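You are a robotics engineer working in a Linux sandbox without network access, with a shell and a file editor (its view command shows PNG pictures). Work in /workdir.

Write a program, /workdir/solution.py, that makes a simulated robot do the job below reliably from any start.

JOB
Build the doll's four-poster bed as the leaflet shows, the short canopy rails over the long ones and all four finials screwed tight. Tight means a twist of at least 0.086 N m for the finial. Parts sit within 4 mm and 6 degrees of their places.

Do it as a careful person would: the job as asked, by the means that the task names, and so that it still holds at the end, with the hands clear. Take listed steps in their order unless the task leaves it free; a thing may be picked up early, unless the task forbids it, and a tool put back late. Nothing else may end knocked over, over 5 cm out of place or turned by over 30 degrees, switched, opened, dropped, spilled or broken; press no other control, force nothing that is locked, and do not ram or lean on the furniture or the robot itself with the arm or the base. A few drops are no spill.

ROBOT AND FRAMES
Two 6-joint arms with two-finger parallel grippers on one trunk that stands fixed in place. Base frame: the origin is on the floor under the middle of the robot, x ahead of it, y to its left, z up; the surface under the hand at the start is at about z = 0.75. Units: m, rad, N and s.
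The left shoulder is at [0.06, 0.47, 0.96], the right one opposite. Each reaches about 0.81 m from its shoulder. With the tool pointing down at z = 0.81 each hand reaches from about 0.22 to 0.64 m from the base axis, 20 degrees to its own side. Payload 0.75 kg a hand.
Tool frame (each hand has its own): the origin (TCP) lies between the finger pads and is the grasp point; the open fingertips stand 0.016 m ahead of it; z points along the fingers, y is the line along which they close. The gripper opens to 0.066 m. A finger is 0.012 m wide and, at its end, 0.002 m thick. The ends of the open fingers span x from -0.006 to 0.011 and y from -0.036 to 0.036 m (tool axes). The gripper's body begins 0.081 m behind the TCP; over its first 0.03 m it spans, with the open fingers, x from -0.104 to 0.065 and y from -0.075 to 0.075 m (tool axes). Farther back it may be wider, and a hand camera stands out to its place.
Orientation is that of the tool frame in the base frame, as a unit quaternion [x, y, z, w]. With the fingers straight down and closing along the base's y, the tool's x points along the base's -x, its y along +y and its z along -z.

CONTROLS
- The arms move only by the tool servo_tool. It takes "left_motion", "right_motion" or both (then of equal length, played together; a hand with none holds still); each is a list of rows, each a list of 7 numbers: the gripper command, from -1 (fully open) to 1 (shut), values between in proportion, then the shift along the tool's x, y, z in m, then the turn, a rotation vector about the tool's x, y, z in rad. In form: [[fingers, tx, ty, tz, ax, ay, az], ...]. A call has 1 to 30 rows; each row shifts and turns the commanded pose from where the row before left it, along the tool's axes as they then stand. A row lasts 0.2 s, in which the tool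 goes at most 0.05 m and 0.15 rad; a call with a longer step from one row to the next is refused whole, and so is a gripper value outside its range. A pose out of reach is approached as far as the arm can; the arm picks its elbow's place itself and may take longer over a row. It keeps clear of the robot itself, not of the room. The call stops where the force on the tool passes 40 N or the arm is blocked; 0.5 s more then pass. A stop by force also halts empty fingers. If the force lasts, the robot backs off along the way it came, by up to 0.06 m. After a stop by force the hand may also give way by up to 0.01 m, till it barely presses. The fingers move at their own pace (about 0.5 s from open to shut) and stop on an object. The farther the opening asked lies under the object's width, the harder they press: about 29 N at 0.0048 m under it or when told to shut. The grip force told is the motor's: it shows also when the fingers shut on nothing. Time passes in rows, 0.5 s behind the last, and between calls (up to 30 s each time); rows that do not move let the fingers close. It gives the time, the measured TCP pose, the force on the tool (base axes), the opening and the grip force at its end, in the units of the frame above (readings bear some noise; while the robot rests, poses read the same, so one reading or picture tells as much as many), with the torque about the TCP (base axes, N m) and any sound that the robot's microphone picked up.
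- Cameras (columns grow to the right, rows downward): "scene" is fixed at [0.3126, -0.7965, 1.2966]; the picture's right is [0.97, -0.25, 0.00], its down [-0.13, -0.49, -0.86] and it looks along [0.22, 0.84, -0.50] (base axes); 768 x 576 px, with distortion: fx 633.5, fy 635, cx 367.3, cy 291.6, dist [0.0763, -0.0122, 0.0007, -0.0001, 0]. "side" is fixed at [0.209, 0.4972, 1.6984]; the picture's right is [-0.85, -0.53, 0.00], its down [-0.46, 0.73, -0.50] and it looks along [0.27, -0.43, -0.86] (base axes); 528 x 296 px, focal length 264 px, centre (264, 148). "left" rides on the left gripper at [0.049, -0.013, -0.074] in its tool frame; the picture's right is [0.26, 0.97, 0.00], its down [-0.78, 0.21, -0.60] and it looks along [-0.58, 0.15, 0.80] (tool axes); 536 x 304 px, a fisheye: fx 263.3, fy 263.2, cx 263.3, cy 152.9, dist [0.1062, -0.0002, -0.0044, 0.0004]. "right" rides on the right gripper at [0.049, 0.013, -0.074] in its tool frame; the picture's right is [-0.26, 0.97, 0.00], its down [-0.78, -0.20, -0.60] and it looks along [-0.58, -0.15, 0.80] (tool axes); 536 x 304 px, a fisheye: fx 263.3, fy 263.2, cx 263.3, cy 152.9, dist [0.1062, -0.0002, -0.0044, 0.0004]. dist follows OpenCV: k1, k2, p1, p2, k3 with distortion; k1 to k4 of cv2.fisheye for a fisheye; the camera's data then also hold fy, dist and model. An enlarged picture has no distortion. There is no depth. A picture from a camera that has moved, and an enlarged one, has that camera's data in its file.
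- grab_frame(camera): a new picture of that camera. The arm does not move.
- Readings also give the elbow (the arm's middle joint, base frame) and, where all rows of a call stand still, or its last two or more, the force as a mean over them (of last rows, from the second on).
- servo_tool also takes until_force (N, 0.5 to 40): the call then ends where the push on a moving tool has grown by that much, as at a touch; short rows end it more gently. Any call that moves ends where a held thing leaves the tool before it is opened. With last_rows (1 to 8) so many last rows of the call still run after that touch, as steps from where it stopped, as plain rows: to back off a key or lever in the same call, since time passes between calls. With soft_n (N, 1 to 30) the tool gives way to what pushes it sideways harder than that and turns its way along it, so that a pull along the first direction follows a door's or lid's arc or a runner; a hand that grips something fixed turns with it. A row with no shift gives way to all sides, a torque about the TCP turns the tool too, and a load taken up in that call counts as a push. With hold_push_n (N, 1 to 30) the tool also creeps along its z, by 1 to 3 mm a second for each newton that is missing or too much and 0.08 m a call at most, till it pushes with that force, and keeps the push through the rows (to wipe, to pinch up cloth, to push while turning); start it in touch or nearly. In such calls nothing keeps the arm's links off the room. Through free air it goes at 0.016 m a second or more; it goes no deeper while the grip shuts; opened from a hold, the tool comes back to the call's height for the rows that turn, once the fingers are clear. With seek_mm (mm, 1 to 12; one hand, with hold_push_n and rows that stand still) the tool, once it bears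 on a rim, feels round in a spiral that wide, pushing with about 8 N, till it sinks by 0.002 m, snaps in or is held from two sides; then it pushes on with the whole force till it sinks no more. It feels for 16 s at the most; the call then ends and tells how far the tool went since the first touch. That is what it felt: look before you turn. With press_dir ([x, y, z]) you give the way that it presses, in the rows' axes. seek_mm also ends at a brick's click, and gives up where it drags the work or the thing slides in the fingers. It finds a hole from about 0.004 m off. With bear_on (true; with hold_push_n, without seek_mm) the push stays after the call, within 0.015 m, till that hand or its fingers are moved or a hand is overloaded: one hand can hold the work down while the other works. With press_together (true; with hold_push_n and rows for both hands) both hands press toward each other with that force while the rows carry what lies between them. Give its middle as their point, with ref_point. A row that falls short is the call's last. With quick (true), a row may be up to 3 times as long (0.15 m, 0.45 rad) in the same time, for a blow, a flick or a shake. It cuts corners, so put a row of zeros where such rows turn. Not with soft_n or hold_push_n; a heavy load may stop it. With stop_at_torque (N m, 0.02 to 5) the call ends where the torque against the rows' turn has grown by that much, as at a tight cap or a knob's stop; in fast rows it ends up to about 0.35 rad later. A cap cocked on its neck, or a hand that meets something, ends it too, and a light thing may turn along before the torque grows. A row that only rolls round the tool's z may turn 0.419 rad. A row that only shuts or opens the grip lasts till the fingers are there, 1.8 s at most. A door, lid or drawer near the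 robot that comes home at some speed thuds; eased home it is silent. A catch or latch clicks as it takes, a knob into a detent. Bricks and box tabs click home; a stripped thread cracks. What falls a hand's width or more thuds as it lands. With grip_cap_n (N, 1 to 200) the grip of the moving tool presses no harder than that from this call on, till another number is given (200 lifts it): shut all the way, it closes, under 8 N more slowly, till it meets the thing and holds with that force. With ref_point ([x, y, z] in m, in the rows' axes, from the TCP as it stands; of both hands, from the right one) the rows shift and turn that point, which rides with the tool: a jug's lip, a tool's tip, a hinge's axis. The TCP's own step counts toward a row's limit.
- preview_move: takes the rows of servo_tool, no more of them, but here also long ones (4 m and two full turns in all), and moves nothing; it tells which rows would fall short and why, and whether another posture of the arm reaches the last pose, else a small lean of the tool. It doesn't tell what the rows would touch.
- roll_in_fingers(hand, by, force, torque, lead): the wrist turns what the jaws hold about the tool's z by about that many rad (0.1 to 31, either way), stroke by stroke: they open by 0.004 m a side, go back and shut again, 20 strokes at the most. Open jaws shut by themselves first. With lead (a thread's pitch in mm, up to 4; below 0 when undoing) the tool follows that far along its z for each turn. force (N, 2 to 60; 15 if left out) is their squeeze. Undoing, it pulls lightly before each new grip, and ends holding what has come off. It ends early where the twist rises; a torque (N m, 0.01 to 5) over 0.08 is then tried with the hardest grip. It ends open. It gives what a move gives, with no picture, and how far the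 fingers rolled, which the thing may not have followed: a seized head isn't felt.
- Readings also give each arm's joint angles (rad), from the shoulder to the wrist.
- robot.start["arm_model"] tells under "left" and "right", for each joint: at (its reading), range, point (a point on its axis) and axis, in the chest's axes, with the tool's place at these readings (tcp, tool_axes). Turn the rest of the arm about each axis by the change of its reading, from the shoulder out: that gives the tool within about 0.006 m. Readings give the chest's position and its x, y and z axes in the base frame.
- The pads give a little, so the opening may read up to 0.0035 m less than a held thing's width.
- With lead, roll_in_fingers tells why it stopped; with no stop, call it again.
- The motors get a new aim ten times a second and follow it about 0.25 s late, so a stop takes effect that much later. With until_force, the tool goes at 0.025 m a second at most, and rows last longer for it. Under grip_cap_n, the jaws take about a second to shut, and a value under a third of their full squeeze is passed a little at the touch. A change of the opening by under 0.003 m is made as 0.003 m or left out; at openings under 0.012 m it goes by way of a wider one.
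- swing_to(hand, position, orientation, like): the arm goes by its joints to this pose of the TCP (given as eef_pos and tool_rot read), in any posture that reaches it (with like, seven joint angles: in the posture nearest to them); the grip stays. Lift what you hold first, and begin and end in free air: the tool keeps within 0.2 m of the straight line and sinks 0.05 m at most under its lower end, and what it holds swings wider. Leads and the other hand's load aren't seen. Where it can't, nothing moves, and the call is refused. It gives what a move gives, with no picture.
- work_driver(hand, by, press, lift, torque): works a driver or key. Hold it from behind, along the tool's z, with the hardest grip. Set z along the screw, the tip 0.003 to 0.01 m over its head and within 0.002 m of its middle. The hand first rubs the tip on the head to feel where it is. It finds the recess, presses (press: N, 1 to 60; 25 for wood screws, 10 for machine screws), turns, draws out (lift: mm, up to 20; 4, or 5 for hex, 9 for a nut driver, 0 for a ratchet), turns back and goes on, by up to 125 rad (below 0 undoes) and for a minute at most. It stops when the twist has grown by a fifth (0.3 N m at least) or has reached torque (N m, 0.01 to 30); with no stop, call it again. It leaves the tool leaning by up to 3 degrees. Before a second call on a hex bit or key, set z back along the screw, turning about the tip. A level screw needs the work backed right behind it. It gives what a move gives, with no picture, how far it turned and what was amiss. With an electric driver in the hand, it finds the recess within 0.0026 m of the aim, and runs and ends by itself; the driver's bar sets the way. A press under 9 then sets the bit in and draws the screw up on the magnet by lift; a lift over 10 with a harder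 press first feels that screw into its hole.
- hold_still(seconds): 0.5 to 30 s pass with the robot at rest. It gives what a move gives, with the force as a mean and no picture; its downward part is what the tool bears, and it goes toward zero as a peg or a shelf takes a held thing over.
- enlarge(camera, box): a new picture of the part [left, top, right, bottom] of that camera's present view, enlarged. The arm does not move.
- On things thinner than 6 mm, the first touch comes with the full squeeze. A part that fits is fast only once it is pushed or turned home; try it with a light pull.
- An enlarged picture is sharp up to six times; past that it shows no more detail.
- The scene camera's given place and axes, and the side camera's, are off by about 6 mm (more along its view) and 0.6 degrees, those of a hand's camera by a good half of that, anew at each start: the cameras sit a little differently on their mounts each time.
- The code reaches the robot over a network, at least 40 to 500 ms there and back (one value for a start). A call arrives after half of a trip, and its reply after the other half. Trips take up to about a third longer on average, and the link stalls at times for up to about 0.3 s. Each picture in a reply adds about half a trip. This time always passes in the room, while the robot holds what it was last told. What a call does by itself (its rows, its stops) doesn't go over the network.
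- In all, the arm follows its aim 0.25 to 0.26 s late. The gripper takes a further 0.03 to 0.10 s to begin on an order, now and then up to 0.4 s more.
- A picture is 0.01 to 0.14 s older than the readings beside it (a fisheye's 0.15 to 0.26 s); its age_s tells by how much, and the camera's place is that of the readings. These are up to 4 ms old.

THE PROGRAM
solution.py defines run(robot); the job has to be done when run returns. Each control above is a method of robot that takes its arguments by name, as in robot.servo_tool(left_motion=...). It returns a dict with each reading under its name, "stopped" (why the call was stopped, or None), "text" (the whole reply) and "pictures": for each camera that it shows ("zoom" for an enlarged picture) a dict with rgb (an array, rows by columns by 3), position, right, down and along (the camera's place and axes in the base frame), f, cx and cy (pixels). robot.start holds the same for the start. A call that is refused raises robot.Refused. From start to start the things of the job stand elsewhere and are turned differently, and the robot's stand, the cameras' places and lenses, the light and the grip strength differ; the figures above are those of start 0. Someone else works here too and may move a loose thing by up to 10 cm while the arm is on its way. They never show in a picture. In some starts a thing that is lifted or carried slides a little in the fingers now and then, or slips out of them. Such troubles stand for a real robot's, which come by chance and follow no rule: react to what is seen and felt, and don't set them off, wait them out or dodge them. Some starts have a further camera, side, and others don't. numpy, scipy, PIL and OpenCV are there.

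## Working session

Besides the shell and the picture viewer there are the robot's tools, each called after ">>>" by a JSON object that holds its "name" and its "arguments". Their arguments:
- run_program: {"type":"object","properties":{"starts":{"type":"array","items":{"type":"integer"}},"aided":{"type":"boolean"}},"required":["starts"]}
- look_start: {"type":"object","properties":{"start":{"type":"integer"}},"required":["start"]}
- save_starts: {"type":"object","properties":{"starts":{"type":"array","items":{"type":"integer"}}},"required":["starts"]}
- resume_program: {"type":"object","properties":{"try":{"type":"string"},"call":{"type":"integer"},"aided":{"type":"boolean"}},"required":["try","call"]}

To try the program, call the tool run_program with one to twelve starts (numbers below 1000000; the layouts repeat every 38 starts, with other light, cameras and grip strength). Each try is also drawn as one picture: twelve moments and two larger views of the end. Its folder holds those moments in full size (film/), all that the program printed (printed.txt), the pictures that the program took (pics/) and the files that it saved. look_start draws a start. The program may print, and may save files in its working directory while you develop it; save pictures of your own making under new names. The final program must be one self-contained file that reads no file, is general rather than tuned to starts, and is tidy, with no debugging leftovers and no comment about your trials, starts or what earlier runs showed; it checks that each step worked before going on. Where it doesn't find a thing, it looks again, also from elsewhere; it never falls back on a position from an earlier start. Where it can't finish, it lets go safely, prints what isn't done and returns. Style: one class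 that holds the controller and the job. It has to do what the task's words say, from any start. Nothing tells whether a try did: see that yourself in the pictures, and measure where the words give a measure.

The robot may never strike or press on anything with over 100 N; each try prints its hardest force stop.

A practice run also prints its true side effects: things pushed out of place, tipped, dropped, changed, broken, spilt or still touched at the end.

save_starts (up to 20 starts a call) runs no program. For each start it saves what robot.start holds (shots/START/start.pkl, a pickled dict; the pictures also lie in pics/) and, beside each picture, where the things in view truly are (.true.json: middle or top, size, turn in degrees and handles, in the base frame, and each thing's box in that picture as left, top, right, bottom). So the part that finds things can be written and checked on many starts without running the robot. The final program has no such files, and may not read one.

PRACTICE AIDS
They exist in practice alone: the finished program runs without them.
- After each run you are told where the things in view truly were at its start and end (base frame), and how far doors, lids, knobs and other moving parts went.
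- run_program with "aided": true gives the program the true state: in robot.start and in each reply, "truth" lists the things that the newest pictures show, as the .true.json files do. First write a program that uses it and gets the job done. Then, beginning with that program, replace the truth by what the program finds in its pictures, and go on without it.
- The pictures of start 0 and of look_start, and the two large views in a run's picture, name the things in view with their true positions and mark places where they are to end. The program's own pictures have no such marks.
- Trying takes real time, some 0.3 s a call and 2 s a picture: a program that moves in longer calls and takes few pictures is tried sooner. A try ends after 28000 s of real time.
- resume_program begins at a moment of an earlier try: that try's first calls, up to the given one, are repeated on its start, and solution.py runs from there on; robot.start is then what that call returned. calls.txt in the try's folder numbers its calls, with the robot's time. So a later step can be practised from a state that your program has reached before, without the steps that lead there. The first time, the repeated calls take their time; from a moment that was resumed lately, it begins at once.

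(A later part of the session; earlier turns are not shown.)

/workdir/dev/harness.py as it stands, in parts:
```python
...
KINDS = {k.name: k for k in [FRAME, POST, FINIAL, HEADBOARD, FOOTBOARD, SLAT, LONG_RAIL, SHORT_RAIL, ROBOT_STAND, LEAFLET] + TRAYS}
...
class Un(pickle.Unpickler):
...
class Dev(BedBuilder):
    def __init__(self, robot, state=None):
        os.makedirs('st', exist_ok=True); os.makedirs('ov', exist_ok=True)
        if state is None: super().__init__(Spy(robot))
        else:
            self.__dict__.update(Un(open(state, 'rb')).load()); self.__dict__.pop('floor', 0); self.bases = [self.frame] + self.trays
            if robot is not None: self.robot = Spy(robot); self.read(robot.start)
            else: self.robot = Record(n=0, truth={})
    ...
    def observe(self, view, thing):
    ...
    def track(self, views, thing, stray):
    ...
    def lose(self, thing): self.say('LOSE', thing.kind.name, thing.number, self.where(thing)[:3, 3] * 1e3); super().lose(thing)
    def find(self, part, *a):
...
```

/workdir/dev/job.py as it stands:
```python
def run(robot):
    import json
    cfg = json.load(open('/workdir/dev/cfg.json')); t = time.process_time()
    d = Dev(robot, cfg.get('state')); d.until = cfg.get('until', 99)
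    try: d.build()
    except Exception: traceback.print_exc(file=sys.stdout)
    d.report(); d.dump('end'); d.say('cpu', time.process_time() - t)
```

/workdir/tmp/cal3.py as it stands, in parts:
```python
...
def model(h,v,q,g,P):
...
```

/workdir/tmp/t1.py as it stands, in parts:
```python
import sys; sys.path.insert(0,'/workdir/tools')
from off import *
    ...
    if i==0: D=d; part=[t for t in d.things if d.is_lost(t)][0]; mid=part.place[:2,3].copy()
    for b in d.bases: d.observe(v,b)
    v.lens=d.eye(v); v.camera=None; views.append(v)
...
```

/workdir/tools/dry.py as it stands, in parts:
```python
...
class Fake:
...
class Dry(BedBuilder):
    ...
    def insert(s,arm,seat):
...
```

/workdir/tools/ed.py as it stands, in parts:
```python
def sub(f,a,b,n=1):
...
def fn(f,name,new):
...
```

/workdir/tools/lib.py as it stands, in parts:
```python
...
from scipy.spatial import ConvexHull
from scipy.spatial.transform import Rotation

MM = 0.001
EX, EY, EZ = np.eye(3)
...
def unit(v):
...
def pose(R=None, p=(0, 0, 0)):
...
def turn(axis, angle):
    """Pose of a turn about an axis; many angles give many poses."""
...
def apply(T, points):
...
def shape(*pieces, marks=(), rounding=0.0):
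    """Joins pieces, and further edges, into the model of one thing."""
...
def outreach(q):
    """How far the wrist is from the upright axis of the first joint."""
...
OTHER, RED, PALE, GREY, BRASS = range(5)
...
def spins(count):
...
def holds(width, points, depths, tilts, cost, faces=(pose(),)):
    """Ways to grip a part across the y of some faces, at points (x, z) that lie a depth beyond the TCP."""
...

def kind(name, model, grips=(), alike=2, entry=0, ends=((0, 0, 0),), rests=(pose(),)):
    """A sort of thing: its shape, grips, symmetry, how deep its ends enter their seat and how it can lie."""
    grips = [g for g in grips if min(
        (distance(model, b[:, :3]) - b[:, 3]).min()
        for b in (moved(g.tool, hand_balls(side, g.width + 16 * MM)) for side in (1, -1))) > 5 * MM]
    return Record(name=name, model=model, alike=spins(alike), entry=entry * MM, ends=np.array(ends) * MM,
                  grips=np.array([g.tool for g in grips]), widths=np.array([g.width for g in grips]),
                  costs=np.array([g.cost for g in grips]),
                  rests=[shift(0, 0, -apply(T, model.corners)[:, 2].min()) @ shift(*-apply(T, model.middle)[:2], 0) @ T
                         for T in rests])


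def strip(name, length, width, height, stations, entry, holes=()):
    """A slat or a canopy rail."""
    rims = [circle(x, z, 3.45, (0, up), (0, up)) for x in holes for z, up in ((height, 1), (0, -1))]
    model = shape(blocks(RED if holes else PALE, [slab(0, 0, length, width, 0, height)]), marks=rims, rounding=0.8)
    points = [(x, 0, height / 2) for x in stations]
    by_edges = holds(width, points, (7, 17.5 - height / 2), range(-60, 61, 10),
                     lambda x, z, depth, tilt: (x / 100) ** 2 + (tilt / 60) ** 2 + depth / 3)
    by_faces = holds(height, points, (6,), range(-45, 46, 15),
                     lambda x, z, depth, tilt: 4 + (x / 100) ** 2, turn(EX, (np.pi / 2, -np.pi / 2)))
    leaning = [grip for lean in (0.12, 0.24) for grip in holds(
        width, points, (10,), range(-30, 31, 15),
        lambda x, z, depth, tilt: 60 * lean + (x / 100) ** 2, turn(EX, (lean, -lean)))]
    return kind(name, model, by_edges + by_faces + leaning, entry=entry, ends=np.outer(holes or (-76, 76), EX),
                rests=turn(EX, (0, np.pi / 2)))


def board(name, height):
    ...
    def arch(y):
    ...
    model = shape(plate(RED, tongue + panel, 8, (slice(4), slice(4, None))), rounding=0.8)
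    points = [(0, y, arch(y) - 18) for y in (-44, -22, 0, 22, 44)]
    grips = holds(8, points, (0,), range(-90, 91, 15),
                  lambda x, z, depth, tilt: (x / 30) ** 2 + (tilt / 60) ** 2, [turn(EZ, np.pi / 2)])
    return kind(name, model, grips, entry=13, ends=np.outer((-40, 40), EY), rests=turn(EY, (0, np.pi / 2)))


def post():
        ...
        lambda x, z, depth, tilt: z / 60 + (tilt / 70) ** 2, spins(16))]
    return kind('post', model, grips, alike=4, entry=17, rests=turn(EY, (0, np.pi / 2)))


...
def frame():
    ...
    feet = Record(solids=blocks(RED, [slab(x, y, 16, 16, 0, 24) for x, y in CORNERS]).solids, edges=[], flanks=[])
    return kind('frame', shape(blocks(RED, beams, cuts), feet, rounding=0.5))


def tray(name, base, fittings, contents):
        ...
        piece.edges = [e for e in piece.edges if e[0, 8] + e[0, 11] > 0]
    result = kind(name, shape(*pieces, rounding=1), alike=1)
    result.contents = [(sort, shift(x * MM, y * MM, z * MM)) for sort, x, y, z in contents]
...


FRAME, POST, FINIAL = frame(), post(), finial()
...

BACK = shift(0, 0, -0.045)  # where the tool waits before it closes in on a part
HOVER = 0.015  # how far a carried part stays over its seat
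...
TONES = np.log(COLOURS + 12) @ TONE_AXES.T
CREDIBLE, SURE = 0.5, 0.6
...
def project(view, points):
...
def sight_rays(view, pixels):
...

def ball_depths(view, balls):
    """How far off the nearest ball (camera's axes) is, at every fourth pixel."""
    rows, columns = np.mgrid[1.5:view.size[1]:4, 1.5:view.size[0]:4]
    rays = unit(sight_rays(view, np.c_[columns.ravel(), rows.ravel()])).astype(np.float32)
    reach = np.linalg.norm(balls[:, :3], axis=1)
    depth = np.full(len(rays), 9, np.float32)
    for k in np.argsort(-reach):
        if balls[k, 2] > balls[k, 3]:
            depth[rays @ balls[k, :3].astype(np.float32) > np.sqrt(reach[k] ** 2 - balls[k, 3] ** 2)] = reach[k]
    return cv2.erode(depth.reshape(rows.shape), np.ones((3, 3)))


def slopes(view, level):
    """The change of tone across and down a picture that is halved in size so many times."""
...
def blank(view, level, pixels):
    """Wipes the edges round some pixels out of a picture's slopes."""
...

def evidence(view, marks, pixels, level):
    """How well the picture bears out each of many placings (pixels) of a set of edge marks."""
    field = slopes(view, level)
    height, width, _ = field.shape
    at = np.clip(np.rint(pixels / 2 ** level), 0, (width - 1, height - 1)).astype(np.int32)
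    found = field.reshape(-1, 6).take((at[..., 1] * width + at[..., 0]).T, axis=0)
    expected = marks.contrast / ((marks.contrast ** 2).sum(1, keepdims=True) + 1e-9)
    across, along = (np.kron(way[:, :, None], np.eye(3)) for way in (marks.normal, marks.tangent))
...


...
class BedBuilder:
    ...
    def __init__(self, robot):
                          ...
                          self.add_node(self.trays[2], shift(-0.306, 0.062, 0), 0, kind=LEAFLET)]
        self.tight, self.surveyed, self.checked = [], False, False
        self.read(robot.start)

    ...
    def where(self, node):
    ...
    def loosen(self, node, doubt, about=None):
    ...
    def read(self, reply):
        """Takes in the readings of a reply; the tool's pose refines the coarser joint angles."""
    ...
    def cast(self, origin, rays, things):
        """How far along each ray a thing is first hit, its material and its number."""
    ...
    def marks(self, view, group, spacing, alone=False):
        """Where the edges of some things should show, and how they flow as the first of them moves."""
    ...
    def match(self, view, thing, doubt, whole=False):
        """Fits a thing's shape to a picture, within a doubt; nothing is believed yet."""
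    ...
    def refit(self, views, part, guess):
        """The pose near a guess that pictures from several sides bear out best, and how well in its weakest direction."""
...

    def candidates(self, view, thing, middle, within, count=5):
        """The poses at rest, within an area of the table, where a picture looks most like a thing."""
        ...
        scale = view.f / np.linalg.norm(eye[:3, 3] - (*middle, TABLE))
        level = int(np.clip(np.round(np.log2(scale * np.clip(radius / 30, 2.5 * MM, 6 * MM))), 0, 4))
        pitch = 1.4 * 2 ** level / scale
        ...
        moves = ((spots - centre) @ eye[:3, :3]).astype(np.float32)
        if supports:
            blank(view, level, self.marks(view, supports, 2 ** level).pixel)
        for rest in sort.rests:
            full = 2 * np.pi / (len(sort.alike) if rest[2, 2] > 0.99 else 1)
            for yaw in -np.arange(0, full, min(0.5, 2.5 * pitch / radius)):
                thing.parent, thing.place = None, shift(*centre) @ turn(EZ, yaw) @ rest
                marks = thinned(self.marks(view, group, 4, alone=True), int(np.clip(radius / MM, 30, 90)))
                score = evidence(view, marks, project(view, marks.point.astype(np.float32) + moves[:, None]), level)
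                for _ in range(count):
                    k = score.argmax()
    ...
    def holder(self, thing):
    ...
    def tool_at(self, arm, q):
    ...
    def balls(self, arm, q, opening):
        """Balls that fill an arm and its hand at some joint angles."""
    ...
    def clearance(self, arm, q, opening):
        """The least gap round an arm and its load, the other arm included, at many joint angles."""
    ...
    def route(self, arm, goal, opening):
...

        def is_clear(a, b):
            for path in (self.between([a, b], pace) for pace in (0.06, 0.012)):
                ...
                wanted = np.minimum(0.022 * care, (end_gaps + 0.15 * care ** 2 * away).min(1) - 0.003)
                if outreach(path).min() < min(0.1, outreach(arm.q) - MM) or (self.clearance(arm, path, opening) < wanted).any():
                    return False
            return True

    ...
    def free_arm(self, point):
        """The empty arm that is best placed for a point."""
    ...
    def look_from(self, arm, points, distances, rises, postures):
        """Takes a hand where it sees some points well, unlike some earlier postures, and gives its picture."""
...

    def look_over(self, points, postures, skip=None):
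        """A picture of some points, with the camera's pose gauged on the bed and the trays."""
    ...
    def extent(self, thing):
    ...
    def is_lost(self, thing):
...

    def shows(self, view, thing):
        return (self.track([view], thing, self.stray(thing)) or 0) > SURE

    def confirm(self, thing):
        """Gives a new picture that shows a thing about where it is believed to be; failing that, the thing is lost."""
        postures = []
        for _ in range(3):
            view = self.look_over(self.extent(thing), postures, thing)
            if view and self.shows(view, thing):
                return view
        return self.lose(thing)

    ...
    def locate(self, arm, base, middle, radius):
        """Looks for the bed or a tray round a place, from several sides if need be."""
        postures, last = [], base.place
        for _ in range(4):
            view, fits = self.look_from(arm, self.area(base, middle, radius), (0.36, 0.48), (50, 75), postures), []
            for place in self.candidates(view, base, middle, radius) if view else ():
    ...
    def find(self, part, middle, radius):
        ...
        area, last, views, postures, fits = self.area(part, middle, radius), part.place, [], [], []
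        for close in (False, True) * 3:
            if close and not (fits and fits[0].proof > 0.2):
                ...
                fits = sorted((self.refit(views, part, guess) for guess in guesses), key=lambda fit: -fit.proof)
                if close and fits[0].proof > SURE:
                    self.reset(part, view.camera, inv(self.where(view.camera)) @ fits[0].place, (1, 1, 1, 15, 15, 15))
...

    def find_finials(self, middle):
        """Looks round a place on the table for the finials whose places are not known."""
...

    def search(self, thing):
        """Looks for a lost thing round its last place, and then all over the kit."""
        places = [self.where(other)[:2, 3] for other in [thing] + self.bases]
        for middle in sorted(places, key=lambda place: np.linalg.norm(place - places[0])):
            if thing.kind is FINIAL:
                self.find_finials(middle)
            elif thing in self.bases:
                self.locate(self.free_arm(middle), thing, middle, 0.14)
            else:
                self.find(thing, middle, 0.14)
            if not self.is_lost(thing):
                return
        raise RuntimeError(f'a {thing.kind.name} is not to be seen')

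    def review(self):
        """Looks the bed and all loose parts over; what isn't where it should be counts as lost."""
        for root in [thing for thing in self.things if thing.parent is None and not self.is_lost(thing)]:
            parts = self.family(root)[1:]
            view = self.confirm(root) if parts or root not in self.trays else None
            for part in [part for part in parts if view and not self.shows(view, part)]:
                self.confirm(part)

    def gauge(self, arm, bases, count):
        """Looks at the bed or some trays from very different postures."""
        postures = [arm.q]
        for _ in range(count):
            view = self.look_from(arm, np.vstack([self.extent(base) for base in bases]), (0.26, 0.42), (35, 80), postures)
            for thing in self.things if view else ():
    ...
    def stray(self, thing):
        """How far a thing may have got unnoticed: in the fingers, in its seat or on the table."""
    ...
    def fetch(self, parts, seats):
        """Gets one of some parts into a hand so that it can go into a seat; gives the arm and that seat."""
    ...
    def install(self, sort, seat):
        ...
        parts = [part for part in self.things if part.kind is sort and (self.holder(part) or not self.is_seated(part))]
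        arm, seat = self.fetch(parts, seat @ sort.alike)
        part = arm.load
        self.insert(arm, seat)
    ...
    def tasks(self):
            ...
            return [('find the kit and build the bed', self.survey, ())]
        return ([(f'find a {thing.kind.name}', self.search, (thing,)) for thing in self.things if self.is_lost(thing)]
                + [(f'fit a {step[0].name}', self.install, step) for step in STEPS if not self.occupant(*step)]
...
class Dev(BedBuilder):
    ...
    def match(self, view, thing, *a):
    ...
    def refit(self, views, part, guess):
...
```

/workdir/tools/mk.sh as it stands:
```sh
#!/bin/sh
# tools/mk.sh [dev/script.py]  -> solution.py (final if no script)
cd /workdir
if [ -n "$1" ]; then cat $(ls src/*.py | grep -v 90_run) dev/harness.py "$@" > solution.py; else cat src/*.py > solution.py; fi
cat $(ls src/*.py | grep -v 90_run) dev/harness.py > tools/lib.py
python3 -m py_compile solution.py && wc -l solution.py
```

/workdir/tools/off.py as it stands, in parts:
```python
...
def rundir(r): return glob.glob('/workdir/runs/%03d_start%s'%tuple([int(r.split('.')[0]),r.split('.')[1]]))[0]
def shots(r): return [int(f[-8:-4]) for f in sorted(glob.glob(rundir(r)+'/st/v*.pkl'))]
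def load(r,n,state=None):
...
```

```bash
cd /workdir && cat > tmp/e3.py <<'EOF'
import sys; sys.path.insert(0,'/workdir/tools')
from ed import *
# posts: fingertip grips for lying ones
sub('20',"""    return kind('post', model, grips,""","""    grips += [g for z in (72, 100, 128) for g in holds(
        2 * np.interp(z, *np.transpose(profile)), [(0, 0, z)], (9,), (50, 70, 90, 110, 130), lambda *_: 5, spins(16))]
    return kind('post', model, grips,""")
# boards: grips all round, leaning rests
sub('20',"""    points = [(0, y, arch(y) - 18) for y in (-44, -22, 0, 22, 44)]
    grips = holds(8, points, (0,), range(-90, 91, 15),
                  lambda x, z, depth, tilt: (x / 30) ** 2 + (tilt / 60) ** 2, [turn(EZ, np.pi / 2)])
    return kind(name, model, grips, entry=13, ends=np.outer((-40, 40), EY), rests=turn(EY, (0, np.pi / 2)))
""","""    top, faces = [(0, y, arch(y) - 18) for y in (-44, -22, 0, 22, 44)], [turn(EZ, np.pi / 2)]
    rim = [(0, y, z) for y in (-54, -32, 0, 32, 54) for z in (arch(y) - 10, 8 + 13 * (abs(y) > 40))]
    grips = holds(8, top, (0,), range(-90, 91, 15), lambda x, z, depth, tilt: (x / 30) ** 2 + (tilt / 60) ** 2, faces)
    grips += holds(8, rim, (10,), range(-180, 180, 20), lambda *_: 7, faces)
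    leaning = turn(EY, np.radians((30, 60)))[:, None] @ turn(EX, np.radians((0, 90, 160, 200, 270)))
    return kind(name, model, grips, entry=13, ends=np.outer((-40, 40), EY), grain=5,
                rests=[*turn(EY, (0, np.pi / 2)), *leaning.reshape(-1, 4, 4)])
""")
sub('20',"""rests=(pose(),)):
    \"\"\"A sort of thing: its shape, grips, symmetry, how deep its ends enter their seat and how it can lie.\"\"\"
""","""rests=(pose(),), grain=2.5):
    \"\"\"A sort of thing: shape, grips, symmetry, how deep its ends enter their seat, how it can lie, how finely it is sought.\"\"\"
""")
sub('20',"ends=np.array(ends) * MM,\n","ends=np.array(ends) * MM, grain=grain * MM,\n")
sub('20',"feet, rounding=0.5))","feet, rounding=0.5), grain=6)")
sub('20',"rounding=1), alike=1)","rounding=1), alike=1, grain=5.7)")
sub('20',"                rests=turn(EX, (0, np.pi / 2)))","                rests=turn(EX, (0, np.pi / 2)), grain=length / 60)")
sub('20',"alike=4, entry=17, rests=turn(EY, (0, np.pi / 2)))","alike=4, entry=17, rests=turn(EY, np.radians((0, 65, 90, 115))), grain=3.2)")
sub('40',"np.clip(radius / 30, 2.5 * MM, 6 * MM)","sort.grain")
fn('60','look_over','''
    def look_over(self, points, postures):
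        """A picture of some points, with the camera's pose gauged afresh on the trays and the bed."""
        arm, distances = self.free_arm(points.mean(0)), np.add((0.16, 0.28), min(0.6 * np.ptp(points, axis=0).max(), 0.18))
        view = self.look_from(arm, points, distances, (40, 80), postures)
        self.loosen(arm.tool, (0.7, 0.7, 0.7, 2, 2, 2), self.where(arm.tool))
        for base in self.bases if view else ():
            self.observe(view, base)
        return view
''')
sub('60',"self.look_over(self.extent(thing), postures, thing)","self.look_over(self.extent(thing), postures)")
fn('60','confirm','''
    def confirm(self, thing):
        """Whether a close look shows a thing about where it is believed to be; if none does, it is lost."""
        postures = []
        if not any(self.shows(self.look_over(self.extent(thing), postures), thing) for _ in range(3)):
            self.lose(thing)
        return not self.is_lost(thing)
''')
fn('60','shows','''
    def shows(self, view, thing):
        return view and (self.track([view], thing, self.stray(thing)) or 0) > SURE
''')
sub('60',"if close and fits[0].proof > SURE:","if len(views) > 1 and fits and fits[0].proof > SURE:")
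fn('60','search','''
    def search(self, thing):
        """Looks for a lost thing round its last place and then all over the table; a part may yet lie under another."""
        last = self.where(thing)[:2, 3]
        for middle in [last] + sorted(PATCHES, key=lambda patch: np.linalg.norm(patch - last)):
            if thing is self.frame:
                self.locate(self.free_arm(middle), thing, middle, 0.14)
            elif thing.kind is FINIAL:
                self.find_finials(middle, 4 if middle is last else 2)
            else:
                self.find(thing, middle, 0.14)
            if not self.is_lost(thing):
                return
        if thing is self.frame:
            raise RuntimeError('the bed frame is not to be seen')
        self.hidden.append(thing)
''')
sub('60',"def find_finials(self, middle):","def find_finials(self, middle, looks):")
sub('60',"""        for _ in range(4):
            lost =""","""        for _ in range(looks):
            lost =""")
sub('60',"for close in (False, True) * 3:","for close in (False, True, False, True):")
sub('20',"BACK = shift","PATCHES = [np.array([x, y]) for x in (0.36, 0.6) for y in (-0.5, -0.25, 0, 0.25, 0.5)]  # these cover the table\nBACK = shift")
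fn('60','review','''
    def review(self):
        """Looks the bed and all the parts over; what isn't where it should be counts as lost."""
        for base in self.bases:
            self.loosen(base, (1, 1, 0, 0, 0, 4))
        if self.confirm(self.frame):
            doubtful = [part for part in self.things if not (part in self.bases or self.is_lost(part) or self.holder(part))]
            for base in self.bases:
                view = any(part.parent is base for part in doubtful) and self.look_over(self.extent(base), [])
                doubtful = [part for part in doubtful if not (part.parent is base and self.shows(view, part))]
            for part in doubtful:
                self.confirm(part)
''')
sub('30',"self.tight, self.surveyed, self.checked = [], False, False","self.hidden, self.tight, self.surveyed, self.checked = [], [], False, False")
sub('80',"""        return ([(f'find a {thing.kind.name}', self.search, (thing,)) for thing in self.things if self.is_lost(thing)]""","""        lost = [thing for thing in self.things if self.is_lost(thing) and thing not in self.hidden]
        return ([(f'find a {thing.kind.name}', self.search, (thing,)) for thing in lost]""")
sub('80',"""        arm, seat = self.fetch(parts, seat @ sort.alike)
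""","""        if all(map(self.is_lost, parts)):
            self.hidden.clear()
            raise RuntimeError(f'no {sort.name} is to be seen')
        arm, seat = self.fetch([part for part in parts if not self.is_lost(part)], seat @ sort.alike)
""")
sub('50',"""                if outreach(path).min() < min(0.1, outreach(arm.q) - MM) or (self.clearance(arm, path, opening) < wanted).any():
                    return False
""","""                if (outreach(path).min() < min(0.1, outreach(arm.q) - MM) or ahead(path) < care * min(0.34, ahead(ends) - 0.005)
                        or (self.clearance(arm, path, opening) < wanted).any()):
                    return False
""")
sub('50',"""        def is_clear(a, b):""","""        def ahead(path):
            \"\"\"How far out over the table a carried part stays.\"\"\"
            return apply(self.tool_at(arm, path) @ arm.load.place, [arm.load.kind.model.middle])[..., 0].min() if arm.load else 1

        def is_clear(a, b):""")
sub('dev/harness.py',"self.__dict__.pop('floor', 0);","self.__dict__.pop('floor', 0); self.__dict__.setdefault('hidden', []);")
EOF
python3 tmp/e3.py && tools/mk.sh dev/job.py && sed -i 's/^print(\[n for.*$//; s/    for b in d.bases: d.observe/    d.loosen(v.arm.tool,(.7,.7,.7,2,2,2),d.where(v.arm.tool))\n    for b in d.bases: d.observe/' tmp/t1.py && python3 tmp/t1.py 24.4 224 226 | cut -c1-150 && cat > tmp/t3.py <<'EOF'
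import sys; sys.path.insert(0,'/workdir/tools')
from dry import *
import re
print({k.name:len(k.grips) for k in KINDS.values() if len(k.grips)})
for r in sys.argv[1:]:
    log=open(rundir(r)+'/log.txt').read().split('\n'); task=None
    for l in log:
        if m:=re.search(r'task\d\d',l): task=m.group()
        if m:=re.search(r'FOUND .* (\d+) \[',l): num=int(m.group(1))
        if 'no grip brings' in l:
            e=Dev(None,rundir(r)+'/st/%s.pkl'%task) if 0 else None
            d=Dry.__new__(Dry); d.__dict__.update(Un(open(rundir(r)+'/st/%s.pkl'%task,'rb')).load()); d.robot=Fake(None); d.out=[]; d.hidden=[]
            part=d.nodes[num]; sort,seat=d.step; t=time.process_time()
            try: d.fetch([part],seat@sort.alike); d.out.append('OK')
            except RuntimeError as e: d.out.append(str(e))
            print(r,task,sort.name,(d.where(part)[2,:3]*100).round(),*d.out,'%.1f'%(time.process_time()-t))
EOF
python3 tmp/t3.py 24.1 24.4 24.6 24.7 24.10
```

```text
2019 solution.py
#224    refit 1 footboard [ 438.3 -209.1  806.1] -> [ 415.9 -214.7  799.9] [ 118.8 -111.7  -45.2] p0.00 q0.75 c3.5
#224    refit 1 footboard [ 465.2 -209.1  806.1] -> [ 457.3 -205.3  817.2] [ 122.1 -106.1   -3. ] p0.11 q0.15 c-12.9
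#224    refit 1 footboard [ 445.  -209.1  803.3] -> [ 425.2 -206.5  767.8] [  4.2  19.6 -88.9] p0.00 q0.90 c21.9
#224    refit 1 footboard [ 391.2 -209.1  822.8] -> [ 410.6 -215.4  803.5] [  8.5  14.7 -89.5] p0.28 q0.76 c-2.9
#224    refit 1 footboard [ 411.4 -202.4  806.2] -> [ 416.7 -210.6  786.4] [-107.9  113.5   -3. ] p0.10 q0.78 c2.6
cpu 3.3363511400000005 0.2028375139999996
#224    refit 2 footboard [ 410.6 -215.4  803.5] -> [ 419.7 -214.   791.2] [ -4.9  23.4 -86.5] p0.23 q0.52 c2.9
#224    refit 2 footboard [ 457.3 -205.3  817.2] -> [ 448.5 -202.9  808.3] [ 120.1 -106.8   -1.5] p0.10 q0.14 c-0.1
#224    refit 2 footboard [ 416.7 -210.6  786.4] -> [ 409.2 -212.3  794.7] [-117.   120.8   12.5] p0.13 q0.30 c-2.8
#224    refit 2 footboard [417.5  -9.8 784.3] -> [440.6  -4.  777.1] [  0.5 150.8 -13.2] p0.00 q0.56 c6.1
#224    refit 2 footboard [ 550.7 -222.9  778.3] -> [ 583.4 -232.5  740.3] [  61.6   -2.6 -168.9] p0.00 q0.29 c39.3
#224    refit 2 footboard [417.5  10.2 784.3] -> [438.6  21.6 780.5] [  0.8 150.1 -14.8] p0.00 q0.57 c6.4
#224    refit 2 footboard [ 550.7 -202.9  778.3] -> [ 585.3 -205.9  740.1] [-64.1  -2.5 167.5] p0.00 q0.13 c39.0
#224    refit 2 footboard [417.5 -36.4 784.3] -> [441.8 -27.6 782.3] [  7.1 151.7 -26.2] p0.00 q0.36 c7.7
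cpu 2.7134579380000003 0.6129909069999986
#224    see r footboard 21 n107 q0.77 s1.3 [-0.1  0.3  0.2  0.4  4.2  1.4]
#224    see r footboard 21 n100 q0.37 s2.0 [-0.4  1.1  0.5  0.5 -0.8  0.2]
{'post': 1080, 'finial': 528, 'headboard': 316, 'footboard': 374, 'slat': 778, 'long rail': 754, 'short rail': 790}
24.1 task09 footboard [-100.   -1.   -0.] no grip brings the footboard to its place 0.3
24.4 task16 finial [-100.    0.   -9.] pick r(-10,0,12 t78 w21) down [ 32. -29.] up-0 pick r(-8,0,15 t55 w21) down [ 33. -22.] up-0 pick r(-8,0,15 t55 w21) down [ 32. -21.] up-0 pick r(-8,0,15 t55 w21) down [ 32. -27.] up-0 no grip brings the finial to its place 3.8
24.6 task05 headboard [-100.   -0.   -0.] no grip brings the headboard to its place 0.1
24.6 task10 footboard [-94. -13. -33.] no grip brings the footboard to its place 0.4
24.7 task05 headboard [-100.   -0.    0.] no grip brings the headboard to its place 0.1
24.7 task09 footboard [-95.  -7. -32.] no grip brings the footboard to its place 0.3
24.7 task13 post [-71. -23.  66.] pick r(-9,0,72 t90 w19) over l(0,0,128 t20 w15) OK 0.5
24.10 task14 post [-83. -45. -34.] pick r(-8,0,97 t110 w17) over l(0,0,128 t35 w15) OK 0.6
```

```bash
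cd /workdir && cat > tmp/e4.py <<'EOF'
import sys; sys.path.insert(0,'/workdir/tools')
from ed import *
sub('25',"""def ball_depths(view, balls):
    \"\"\"How far off the nearest ball (camera's axes) is, at every fourth pixel.\"\"\"
    rows, columns = np.mgrid[1.5:view.size[1]:4, 1.5:view.size[0]:4]
    rays = unit(sight_rays(view, np.c_[columns.ravel(), rows.ravel()])).astype(np.float32)
    reach = np.linalg.norm(balls[:, :3], axis=1)
    depth = np.full(len(rays), 9, np.float32)
""","""def ray_grid(view):
    \"\"\"The sight rays of every fourth pixel.\"\"\"
    rows, columns = np.mgrid[1.5:view.size[1]:4, 1.5:view.size[0]:4]
    return unit(sight_rays(view, np.c_[columns.ravel(), rows.ravel()])).reshape(*rows.shape, 3).astype(np.float32)


def ball_depths(view, balls):
    \"\"\"How far off the nearest ball (camera's axes) is, at every fourth pixel.\"\"\"
    grid, reach = ray_grid(view), np.linalg.norm(balls[:, :3], axis=1)
    rays = grid.reshape(-1, 3)
    depth = np.full(len(rays), 9, np.float32)
""")
sub('25',"depth.reshape(rows.shape)","depth.reshape(grid.shape[:2])")
sub('25',"""def evidence(view, marks, pixels, level):
    \"\"\"How well the picture bears out each of many placings (pixels) of a set of edge marks.\"\"\"
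    field = slopes(view, level)
    height, width, _ = field.shape
    at = np.clip(np.rint(pixels / 2 ** level), 0, (width - 1, height - 1)).astype(np.int32)
    found = field.reshape(-1, 6).take((at[..., 1] * width + at[..., 0]).T, axis=0)
""","""def sample(field, pixels):
    \"\"\"A field's values at many placings of a set of marks, mark by mark.\"\"\"
    height, width = field.shape[:2]
    at = np.clip(np.rint(pixels), 0, (width - 1, height - 1)).astype(np.int32)
    return field.reshape(height * width, -1).take((at[..., 1] * width + at[..., 0]).T, axis=0)


def evidence(view, marks, pixels, level):
    \"\"\"How well the picture bears out each of many placings (pixels) of a set of edge marks.\"\"\"
    found = sample(slopes(view, level), pixels / 2 ** level)
""")
sub('40',"""    def candidates(self""",'''    def novelty(self, view, material):
        """How much every fourth pixel looks like a material that no known thing accounts for."""
        eye, grid = self.eye(view), ray_grid(view)
        known = self.cast(eye[:3, 3], grid.reshape(-1, 3) @ eye[:3, :3].T, self.things)[1].reshape(grid.shape[:2])
        tones = cv2.resize(view.tones, grid.shape[1::-1], interpolation=cv2.INTER_AREA)
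        kit = (known != OTHER) & (view.arm_depth > 1)
        tint = np.median((tones - TONES[known])[kit], axis=0) if kit.sum() > 50 else 0
        return np.exp(-(((tones - tint - TONES[material]) / (0.17, 0.17, 0.4)) ** 2).sum(2)) * (known != material)

    def candidates(self''')
sub('40',"""        if supports:
            blank(view, level, self.marks(view, supports, 2 ** level).pixel)
""","""        if supports:
            blank(view, level, self.marks(view, supports, 2 ** level).pixel)
            thing.parent, thing.place = None, pose()
            novel = self.novelty(view, sort.model.materials[0])
""")
sub('40',"""                score = evidence(view, marks, project(view, marks.point.astype(np.float32) + moves[:, None]), level)
""","""                pixels = project(view, marks.point.astype(np.float32) + moves[:, None])
                score = evidence(view, marks, pixels, level)
                if supports:
                    score += sample(novel, (0.7 * pixels + 0.3 * pixels.mean(1, keepdims=True) - 1.5) / 4).mean((0, 2))
""")
sub('40',"within, count=5)","within, count=6)")
EOF
python3 tmp/e4.py && tools/mk.sh dev/job.py && cat > tmp/t4.py <<'EOF'
# for each recorded search: first two views -> best proof
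import sys; sys.path.insert(0,'/workdir/tools')
from off import *
import re
imgs=[]
for r in sys.argv[1:]:
    log=open(rundir(r)+'/log.txt').read().split('\n'); S=shots(r)
    for l in log:
        m=re.match(r'#(\d+) === STEP fi(\d+) (task\d+) find a (.*) cpu',l)
        if not m or m.group(4) in ('finial','rail tray'): continue
        ns=[n for n in S if n>int(m.group(1))][:2]; views=[];fits=[];o=[]
        for i,n in enumerate(ns):
            d,v=load(r,n); d.quiet=True; d.say=lambda *a:0
            if i==0: D=d; part=d.nodes[int(m.group(2))]; mid=part.place[:2,3].copy()
            d.loosen(v.arm.tool,(.7,.7,.7,2,2,2),d.where(v.arm.tool))
            for b in d.bases: d.observe(v,b)
            v.lens=d.eye(v); v.camera=None; views.append(v); t=time.process_time()
            if i==0: nv=D.novelty(v,part.kind.model.materials[0]); imgs.append(np.hstack([cv2.resize(v.canvas,(190,190)),cv2.cvtColor(cv2.resize((nv*255).astype(np.uint8),(190,190)),cv2.COLOR_GRAY2BGR)]))
            c=D.candidates(v,part,mid,.14); g=[f.place for f in fits[:3]]+c
            F=[D.refit(views,part,x) for x in g]; fits=sorted(F,key=lambda f:-f.proof); o.append(' '.join('%2d'%(f.proof*100) for f in F))
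        print(r,ns,m.group(4),' | '.join(o),apply(fits[0].place,part.kind.model.middle)*1e3,'%.1fs'%(time.process_time()-t),flush=True)
imgs+=[0*imgs[0]]*(-len(imgs)%4)
cv2.imwrite('/workdir/tmp/a%s.png'%sys.argv[1],np.vstack([np.hstack(imgs[k:k+4]) for k in range(0,len(imgs),4)]))
EOF
(python3 tmp/t4.py 24.4 24.0 24.1 > tmp/r1.txt 2>&1 & python3 tmp/t4.py 24.6 24.7 24.10 > tmp/r2.txt 2>&1; wait); cat tmp/r1.txt tmp/r2.txt
```

```text
2042 solution.py
24.4 [130, 132] headboard  0  0  0 81 18  0 | 76  0  0  0 28 23  0  0 11 [ 372.7 -158.5  778.7] 1.5s
24.4 [224, 226] footboard 23  0  0  0  0  0 |  0 19  0 63 14 24 26 65 25 [ 478.9 -115.4  786. ] 4.8s
24.4 [302, 304] long rail  0 11  0  0  0  0 |  0  0  0  3 54 49  0  0  0 [357.6  46.5 764.6] 4.3s
24.4 [306, 308] post  0  0  0  0  0  0 |  0  0  0  0  0  0 13  0  0 [343.4 -81.9 796. ] 10.4s
24.4 [487, 489] slat 61 63  0  8  0 43 | 55 29 49 73 31  0  0  0  0 [512.  305.  772.6] 2.0s
24.4 [576, 578] long rail  0  0  0  0  0  0 |  0  0  0  0  0  0  0  0  0 [247.2 263.8 741.9] 1.4s
24.4 [644, 646] short rail 29 42  0 35  0 34 | 72 60 73 64 72 63  7 30 16 [547.2 317.7 770.2] 2.3s
24.0 [123, 125] headboard 45 51 64  5 11 16 | 62 62 66 66 64 50 22 66  2 [ 435.4 -187.3  825.2] 2.5s
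24.0 [205, 207] footboard 36 58 26 33 32 29 | 76 16 18 22 20 17 77 14 19 [ 480.1 -292.9  792.8] 2.2s
24.0 [288, 290] post 11  0  0  0  0  0 |  0 60 65 67  0  0  0  0  0 [ 447.4 -406.4  763.6] 14.1s
24.0 [371, 373] short rail 52  0  0  0 17 32 | 69 21  0 71 63 17 38 25 30 [565.2 356.  769.9] 2.2s
24.0 [427, 429] slat 33  0  0 26  0  0 | 75 74  3 77 78 71 75 36 41 [506.6 358.7 771. ] 2.3s
24.0 [514, 516] long rail  0  0 73 11  0  0 | 52 63 75  0  0  0  0  0  0 [335.5 -20.9 771.6] 1.5s
24.1 [129, 131] headboard 81 19 82 29 22 29 | 90 90 21 18 90 22 15 14 10 [ 454.6 -309.5  811. ] 2.3s
24.1 [210, 212] footboard 53 25 26 41 15  0 | 69 64 18 69 18 71 18 18 19 [ 447.1 -433.7  776.5] 1.8s
24.1 [250, 252] post 12  0  0 19 24 13 |  0  0  8  0  0 84  0 10  0 [ 565.5 -524.9  762.6] 2.3s
24.1 [327, 329] slat  0 35 41  0  0 65 |  0  0 76 86  0  0 87 84 85 [481.9 370.2 768.2] 2.0s
24.1 [396, 398] long rail  0  0  0  0 31  4 | 31 18  0 10 11 62  0 65 12 [ 360.5 -163.1  768.7] 1.4s
24.1 [467, 469] short rail 68 35 82 69 25 29 | 75 73 70 66  9 40  6 73 32 [589.4 279.9 770.6] 3.6s
24.6 [126, 128] headboard 59  0 61 23 18 29 | 63 64  0 63 15 62 18 66 14 [ 500.4 -262.4  776.2] 6.4s
24.6 [170, 172] headboard  0  0  2  6 12  0 | 14 14  7 29 13  0 18 10 13 [ 499.5 -243.8  778.5] 5.1s
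24.6 [180, 182] footboard 21 14  9  0 42  0 | 14 27 11  0  0  0  0  0  0 [ 516.9 -195.2  820.2] 1.9s
24.6 [228, 230] post  0  0  0  0  0  0 | 80 22  0  0 15  0  0  0  0 [ 457.3 -198.1  776.6] 3.6s
24.6 [306, 308] slat  6  0  8 13 20  6 |  8  6  0  0  0  0  0  0  0 [265.5  47.  800.6] 4.7s
24.6 [462, 464] long rail  0  0  4  0  0  0 | 34  5  0  6  0  0  6 29 12 [473.4  13.2 766.6] 3.0s
24.6 [515, 517] short rail  0 50 12 12  0 15 | 60 43 47 61  0  2 45 62 37 [569.1 222.2 770.1] 1.9s
24.7 [124, 126] headboard 49  0  0 39 32 23 | 69 66 67 16 13  0 28 17 20 [ 424.6 -242.4  775.8] 7.8s
24.7 [162, 164] footboard  0  0 19  0  0 21 | 77 21 79  0 12 20 13 10 14 [ 491.9 -144.5  765.3] 2.3s
24.7 [200, 202] post 40 24  0  0  0 60 | 65 71  0 68  0  0  0  0  0 [ 579.4 -402.2  760.1] 3.0s
24.7 [240, 242] slat 55  0  0  0  0  0 | 71  8  0 71  0 30 67 53  0 [474.1 305.8 780.8] 2.5s
24.7 [316, 318] short rail 46  0 34 39  0 73 | 67 68 85 85 86  0  0  0 11 [556.  333.1 770.5] 3.4s
24.7 [400, 402] long rail 49 15  0  0 39  0 | 75 67 66 22 14 18 25 20 24 [352.6  53.4 770.5] 1.6s
24.10 [123, 125] headboard 76 76 13 17 25 77 | 75 84 83 72 14  0 10  9  0 [ 492.3 -314.7  824.3] 2.4s
24.10 [222, 224] footboard  0  0 22  0  0  0 |  0 56  0 13 10  0 54  0 11 [ 494.3 -206.2  782.1] 4.8s
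24.10 [297, 299] post 56 25  0  0  0  0 | 56 50 66 67 68 45  0 23 54 [ 442.9 -143.6  759.7] 9.8s
24.10 [335, 337] short rail  0  0 41  0  0  0 | 42 61 66 70  0  0 26  0 66 [656.7 240.2 763.4] 1.8s
24.10 [475, 478] long rail  0  0  0  0  0  0 |  0 10  0  0 21 41  0  0  0 [418.5 -91.1 760.7] 1.8s
24.10 [530, 532] short rail 31 24  0 26  0  0 |  0 31 32 27  0  0  0  0 47 [652.8 363.3 757.6] 4.5s
```

View /workdir/tmp/a24.6.png

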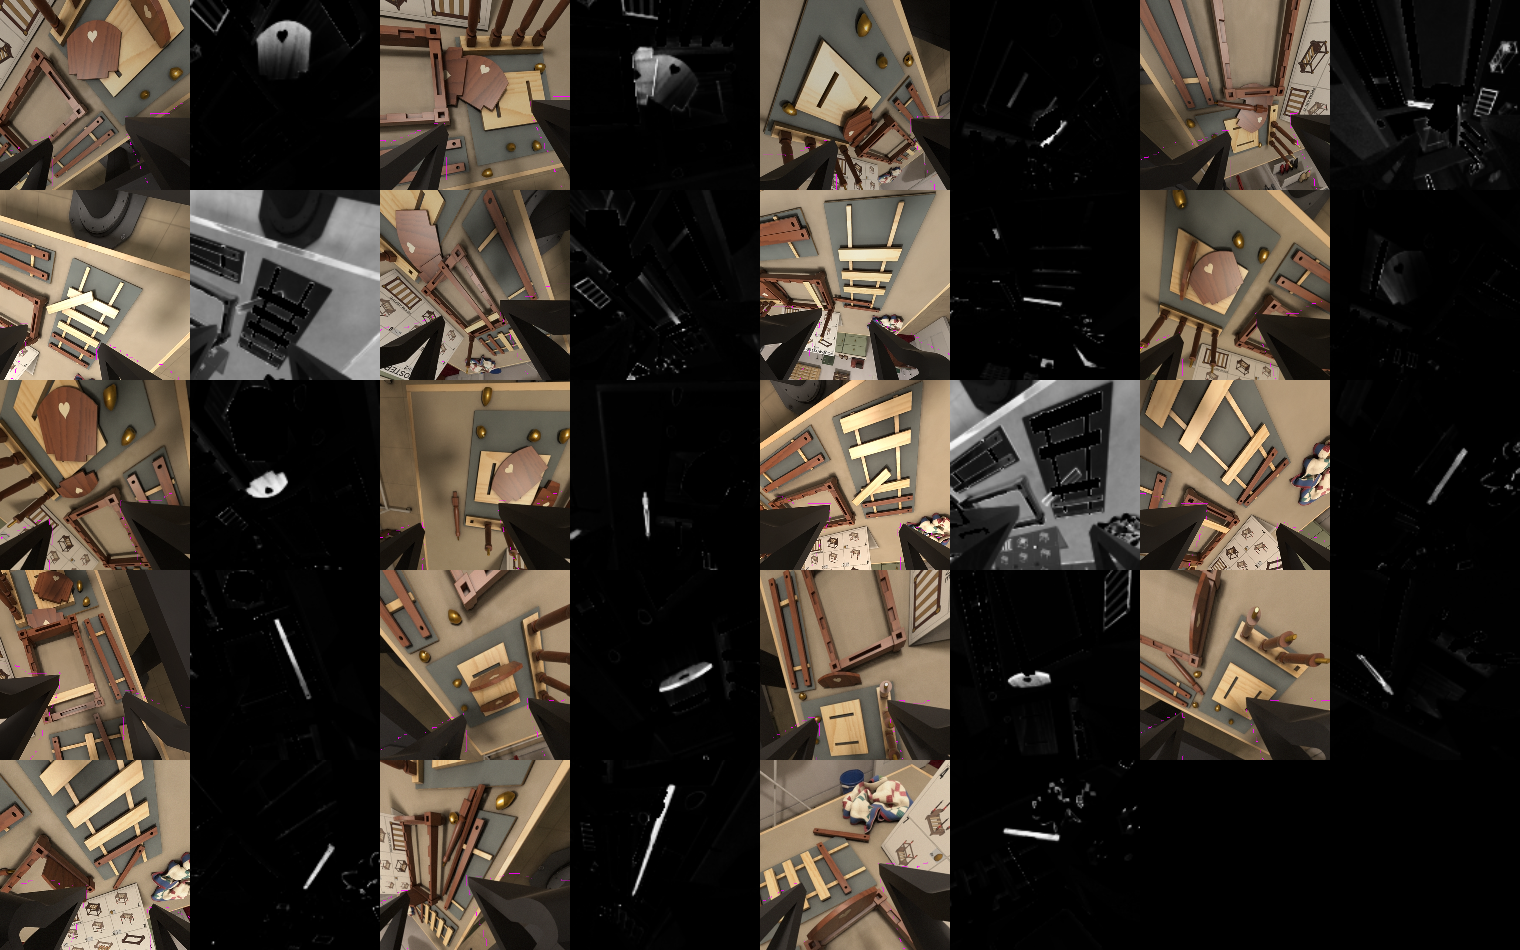

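```bash
cd /workdir && cat > tmp/e5.py <<'EOF'
import sys; sys.path.insert(0,'/workdir/tools')
from ed import *
fn('40','novelty','''
    def novelty(self, view, material):
        """How likely every fourth pixel shows a material that no known thing accounts for."""
        eye, grid = self.eye(view), ray_grid(view)
        known = self.cast(eye[:3, 3], grid.reshape(-1, 3) @ eye[:3, :3].T, self.things)[1] == material
        tones = cv2.resize(view.tones, grid.shape[1::-1], interpolation=cv2.INTER_AREA).reshape(-1, 3)
        usual, plain = self.random.normal(TONES[material], (0.07, 0.07, 0.15), (100, 3)), view.arm_depth.ravel() > 1
        like, unlike = (np.exp(-cdist(tones, self.random.choice(samples, 300), 'sqeuclidean') / 0.05 ** 2).mean(1)
                        for samples in (np.r_[usual, tones[known & plain]], tones[~known | ~plain]))
        return (like / (like + unlike + 0.002) * ~known).reshape(grid.shape[:2])
''')
sub('10',"from scipy.spatial.transform","from scipy.spatial.distance import cdist\nfrom scipy.spatial.transform")
sub('40',"within, count=6)","within, count=8)")
EOF
python3 tmp/e5.py && tools/mk.sh dev/job.py && sed -i "s/o.append(' '.join('%2d'%(f.proof\*100) for f in F))/o.append('%2d@%d'%(fits[0].proof*100,np.argmax([f.proof for f in F])))/" tmp/t4.py
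(python3 tmp/t4.py 24.4 24.0 24.1 > tmp/r1.txt 2>&1 & python3 tmp/t4.py 24.6 24.7 24.10 > tmp/r2.txt 2>&1; wait); cat tmp/r1.txt tmp/r2.txt
```

```text
2044 solution.py
24.4 [130, 132] headboard 78@5 | 78@0 [ 374.3 -158.6  776.5] 2.0s
24.4 [224, 226] footboard  0@0 | 65@3 [ 478.6 -115.8  786.5] 5.2s
24.4 [302, 304] long rail 34@4 | 47@0 [357.8  48.  770.8] 4.8s
24.4 [306, 308] post 21@5 | 15@2 [478.5 -97.3 802.2] 10.6s
24.4 [487, 489] slat 69@2 | 69@10 [511.9 304.9 772.2] 2.2s
24.4 [576, 578] long rail 20@6 |  0@0 [247.3 203.  743.2] 1.6s
24.4 [644, 646] short rail 66@1 | 72@0 [547.1 317.9 770.4] 2.6s
24.0 [123, 125] headboard 73@0 | 81@4 [ 434.8 -187.5  824.1] 2.7s
24.0 [205, 207] footboard 58@7 | 80@8 [ 480.  -293.5  792.4] 2.5s
24.0 [288, 290] post 11@1 | 66@9 [ 447.5 -406.6  762.5] 14.1s
24.0 [371, 373] short rail 51@5 | 72@1 [565.4 355.8 769.6] 2.4s
24.0 [427, 429] slat 58@7 | 76@0 [506.6 358.8 771.2] 2.6s
24.0 [514, 516] long rail 70@2 | 77@1 [334.9 -21.1 772.3] 1.8s
24.1 [129, 131] headboard 82@0 | 90@0 [ 454.7 -309.9  811.3] 2.7s
24.1 [210, 212] footboard 59@3 | 69@0 [ 447.2 -433.7  776.9] 2.3s
24.1 [250, 252] post 23@5 | 13@1 [ 534.  -451.5  791.2] 2.6s
24.1 [327, 329] slat 61@1 | 85@2 [482.  370.4 768.2] 2.3s
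24.1 [396, 398] long rail 39@5 | 51@4 [ 360.7 -162.2  768.9] 1.6s
24.1 [467, 469] short rail 70@0 | 75@1 [589.3 280.1 770.6] 4.0s
24.6 [126, 128] headboard 60@2 | 62@1 [ 500.5 -262.2  775.9] 6.9s
24.6 [170, 172] headboard 29@7 | 35@3 [ 501.3 -241.9  777.4] 5.7s
24.6 [180, 182] footboard 38@4 | 24@9 [ 519.9 -187.2  767.1] 2.2s
24.6 [228, 230] post 71@0 | 80@0 [ 457.3 -197.9  776.2] 4.0s
24.6 [306, 308] slat  8@5 | 65@7 [415.9 214.3 781.7] 4.8s
24.6 [462, 464] long rail 14@1 | 22@6 [473.6  -3.3 765.3] 3.4s
24.6 [515, 517] short rail 50@0 | 62@4 [568.7 222.8 771.9] 2.2s
24.7 [124, 126] headboard 56@2 | 68@0 [ 424.5 -242.6  776.6] 8.1s
24.7 [162, 164] footboard 32@1 | 78@7 [ 492.3 -144.   764.9] 2.6s
24.7 [200, 202] post 58@6 | 70@9 [ 579.2 -402.2  759.6] 3.4s
24.7 [240, 242] slat 50@0 | 71@0 [473.6 305.7 781.3] 2.8s
24.7 [316, 318] short rail 76@0 | 86@0 [555.7 332.7 771. ] 3.8s
24.7 [400, 402] long rail 22@6 | 78@2 [352.3  52.7 769.7] 1.9s
24.10 [123, 125] headboard 77@7 | 84@1 [ 492.1 -314.7  824.3] 2.7s
24.10 [222, 224] footboard 21@5 | 58@5 [ 494.8 -205.9  782.7] 5.1s
24.10 [297, 299] post 56@5 | 69@3 [ 443.1 -143.6  760.1] 10.8s
24.10 [335, 337] short rail  0@0 | 70@3 [656.7 240.  763.5] 2.2s
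24.10 [475, 478] long rail  0@0 | 37@5 [419.4 -91.2 758.4] 2.0s
24.10 [530, 532] short rail 40@1 | 58@1 [650.3 360.6 761.9] 4.5s
```

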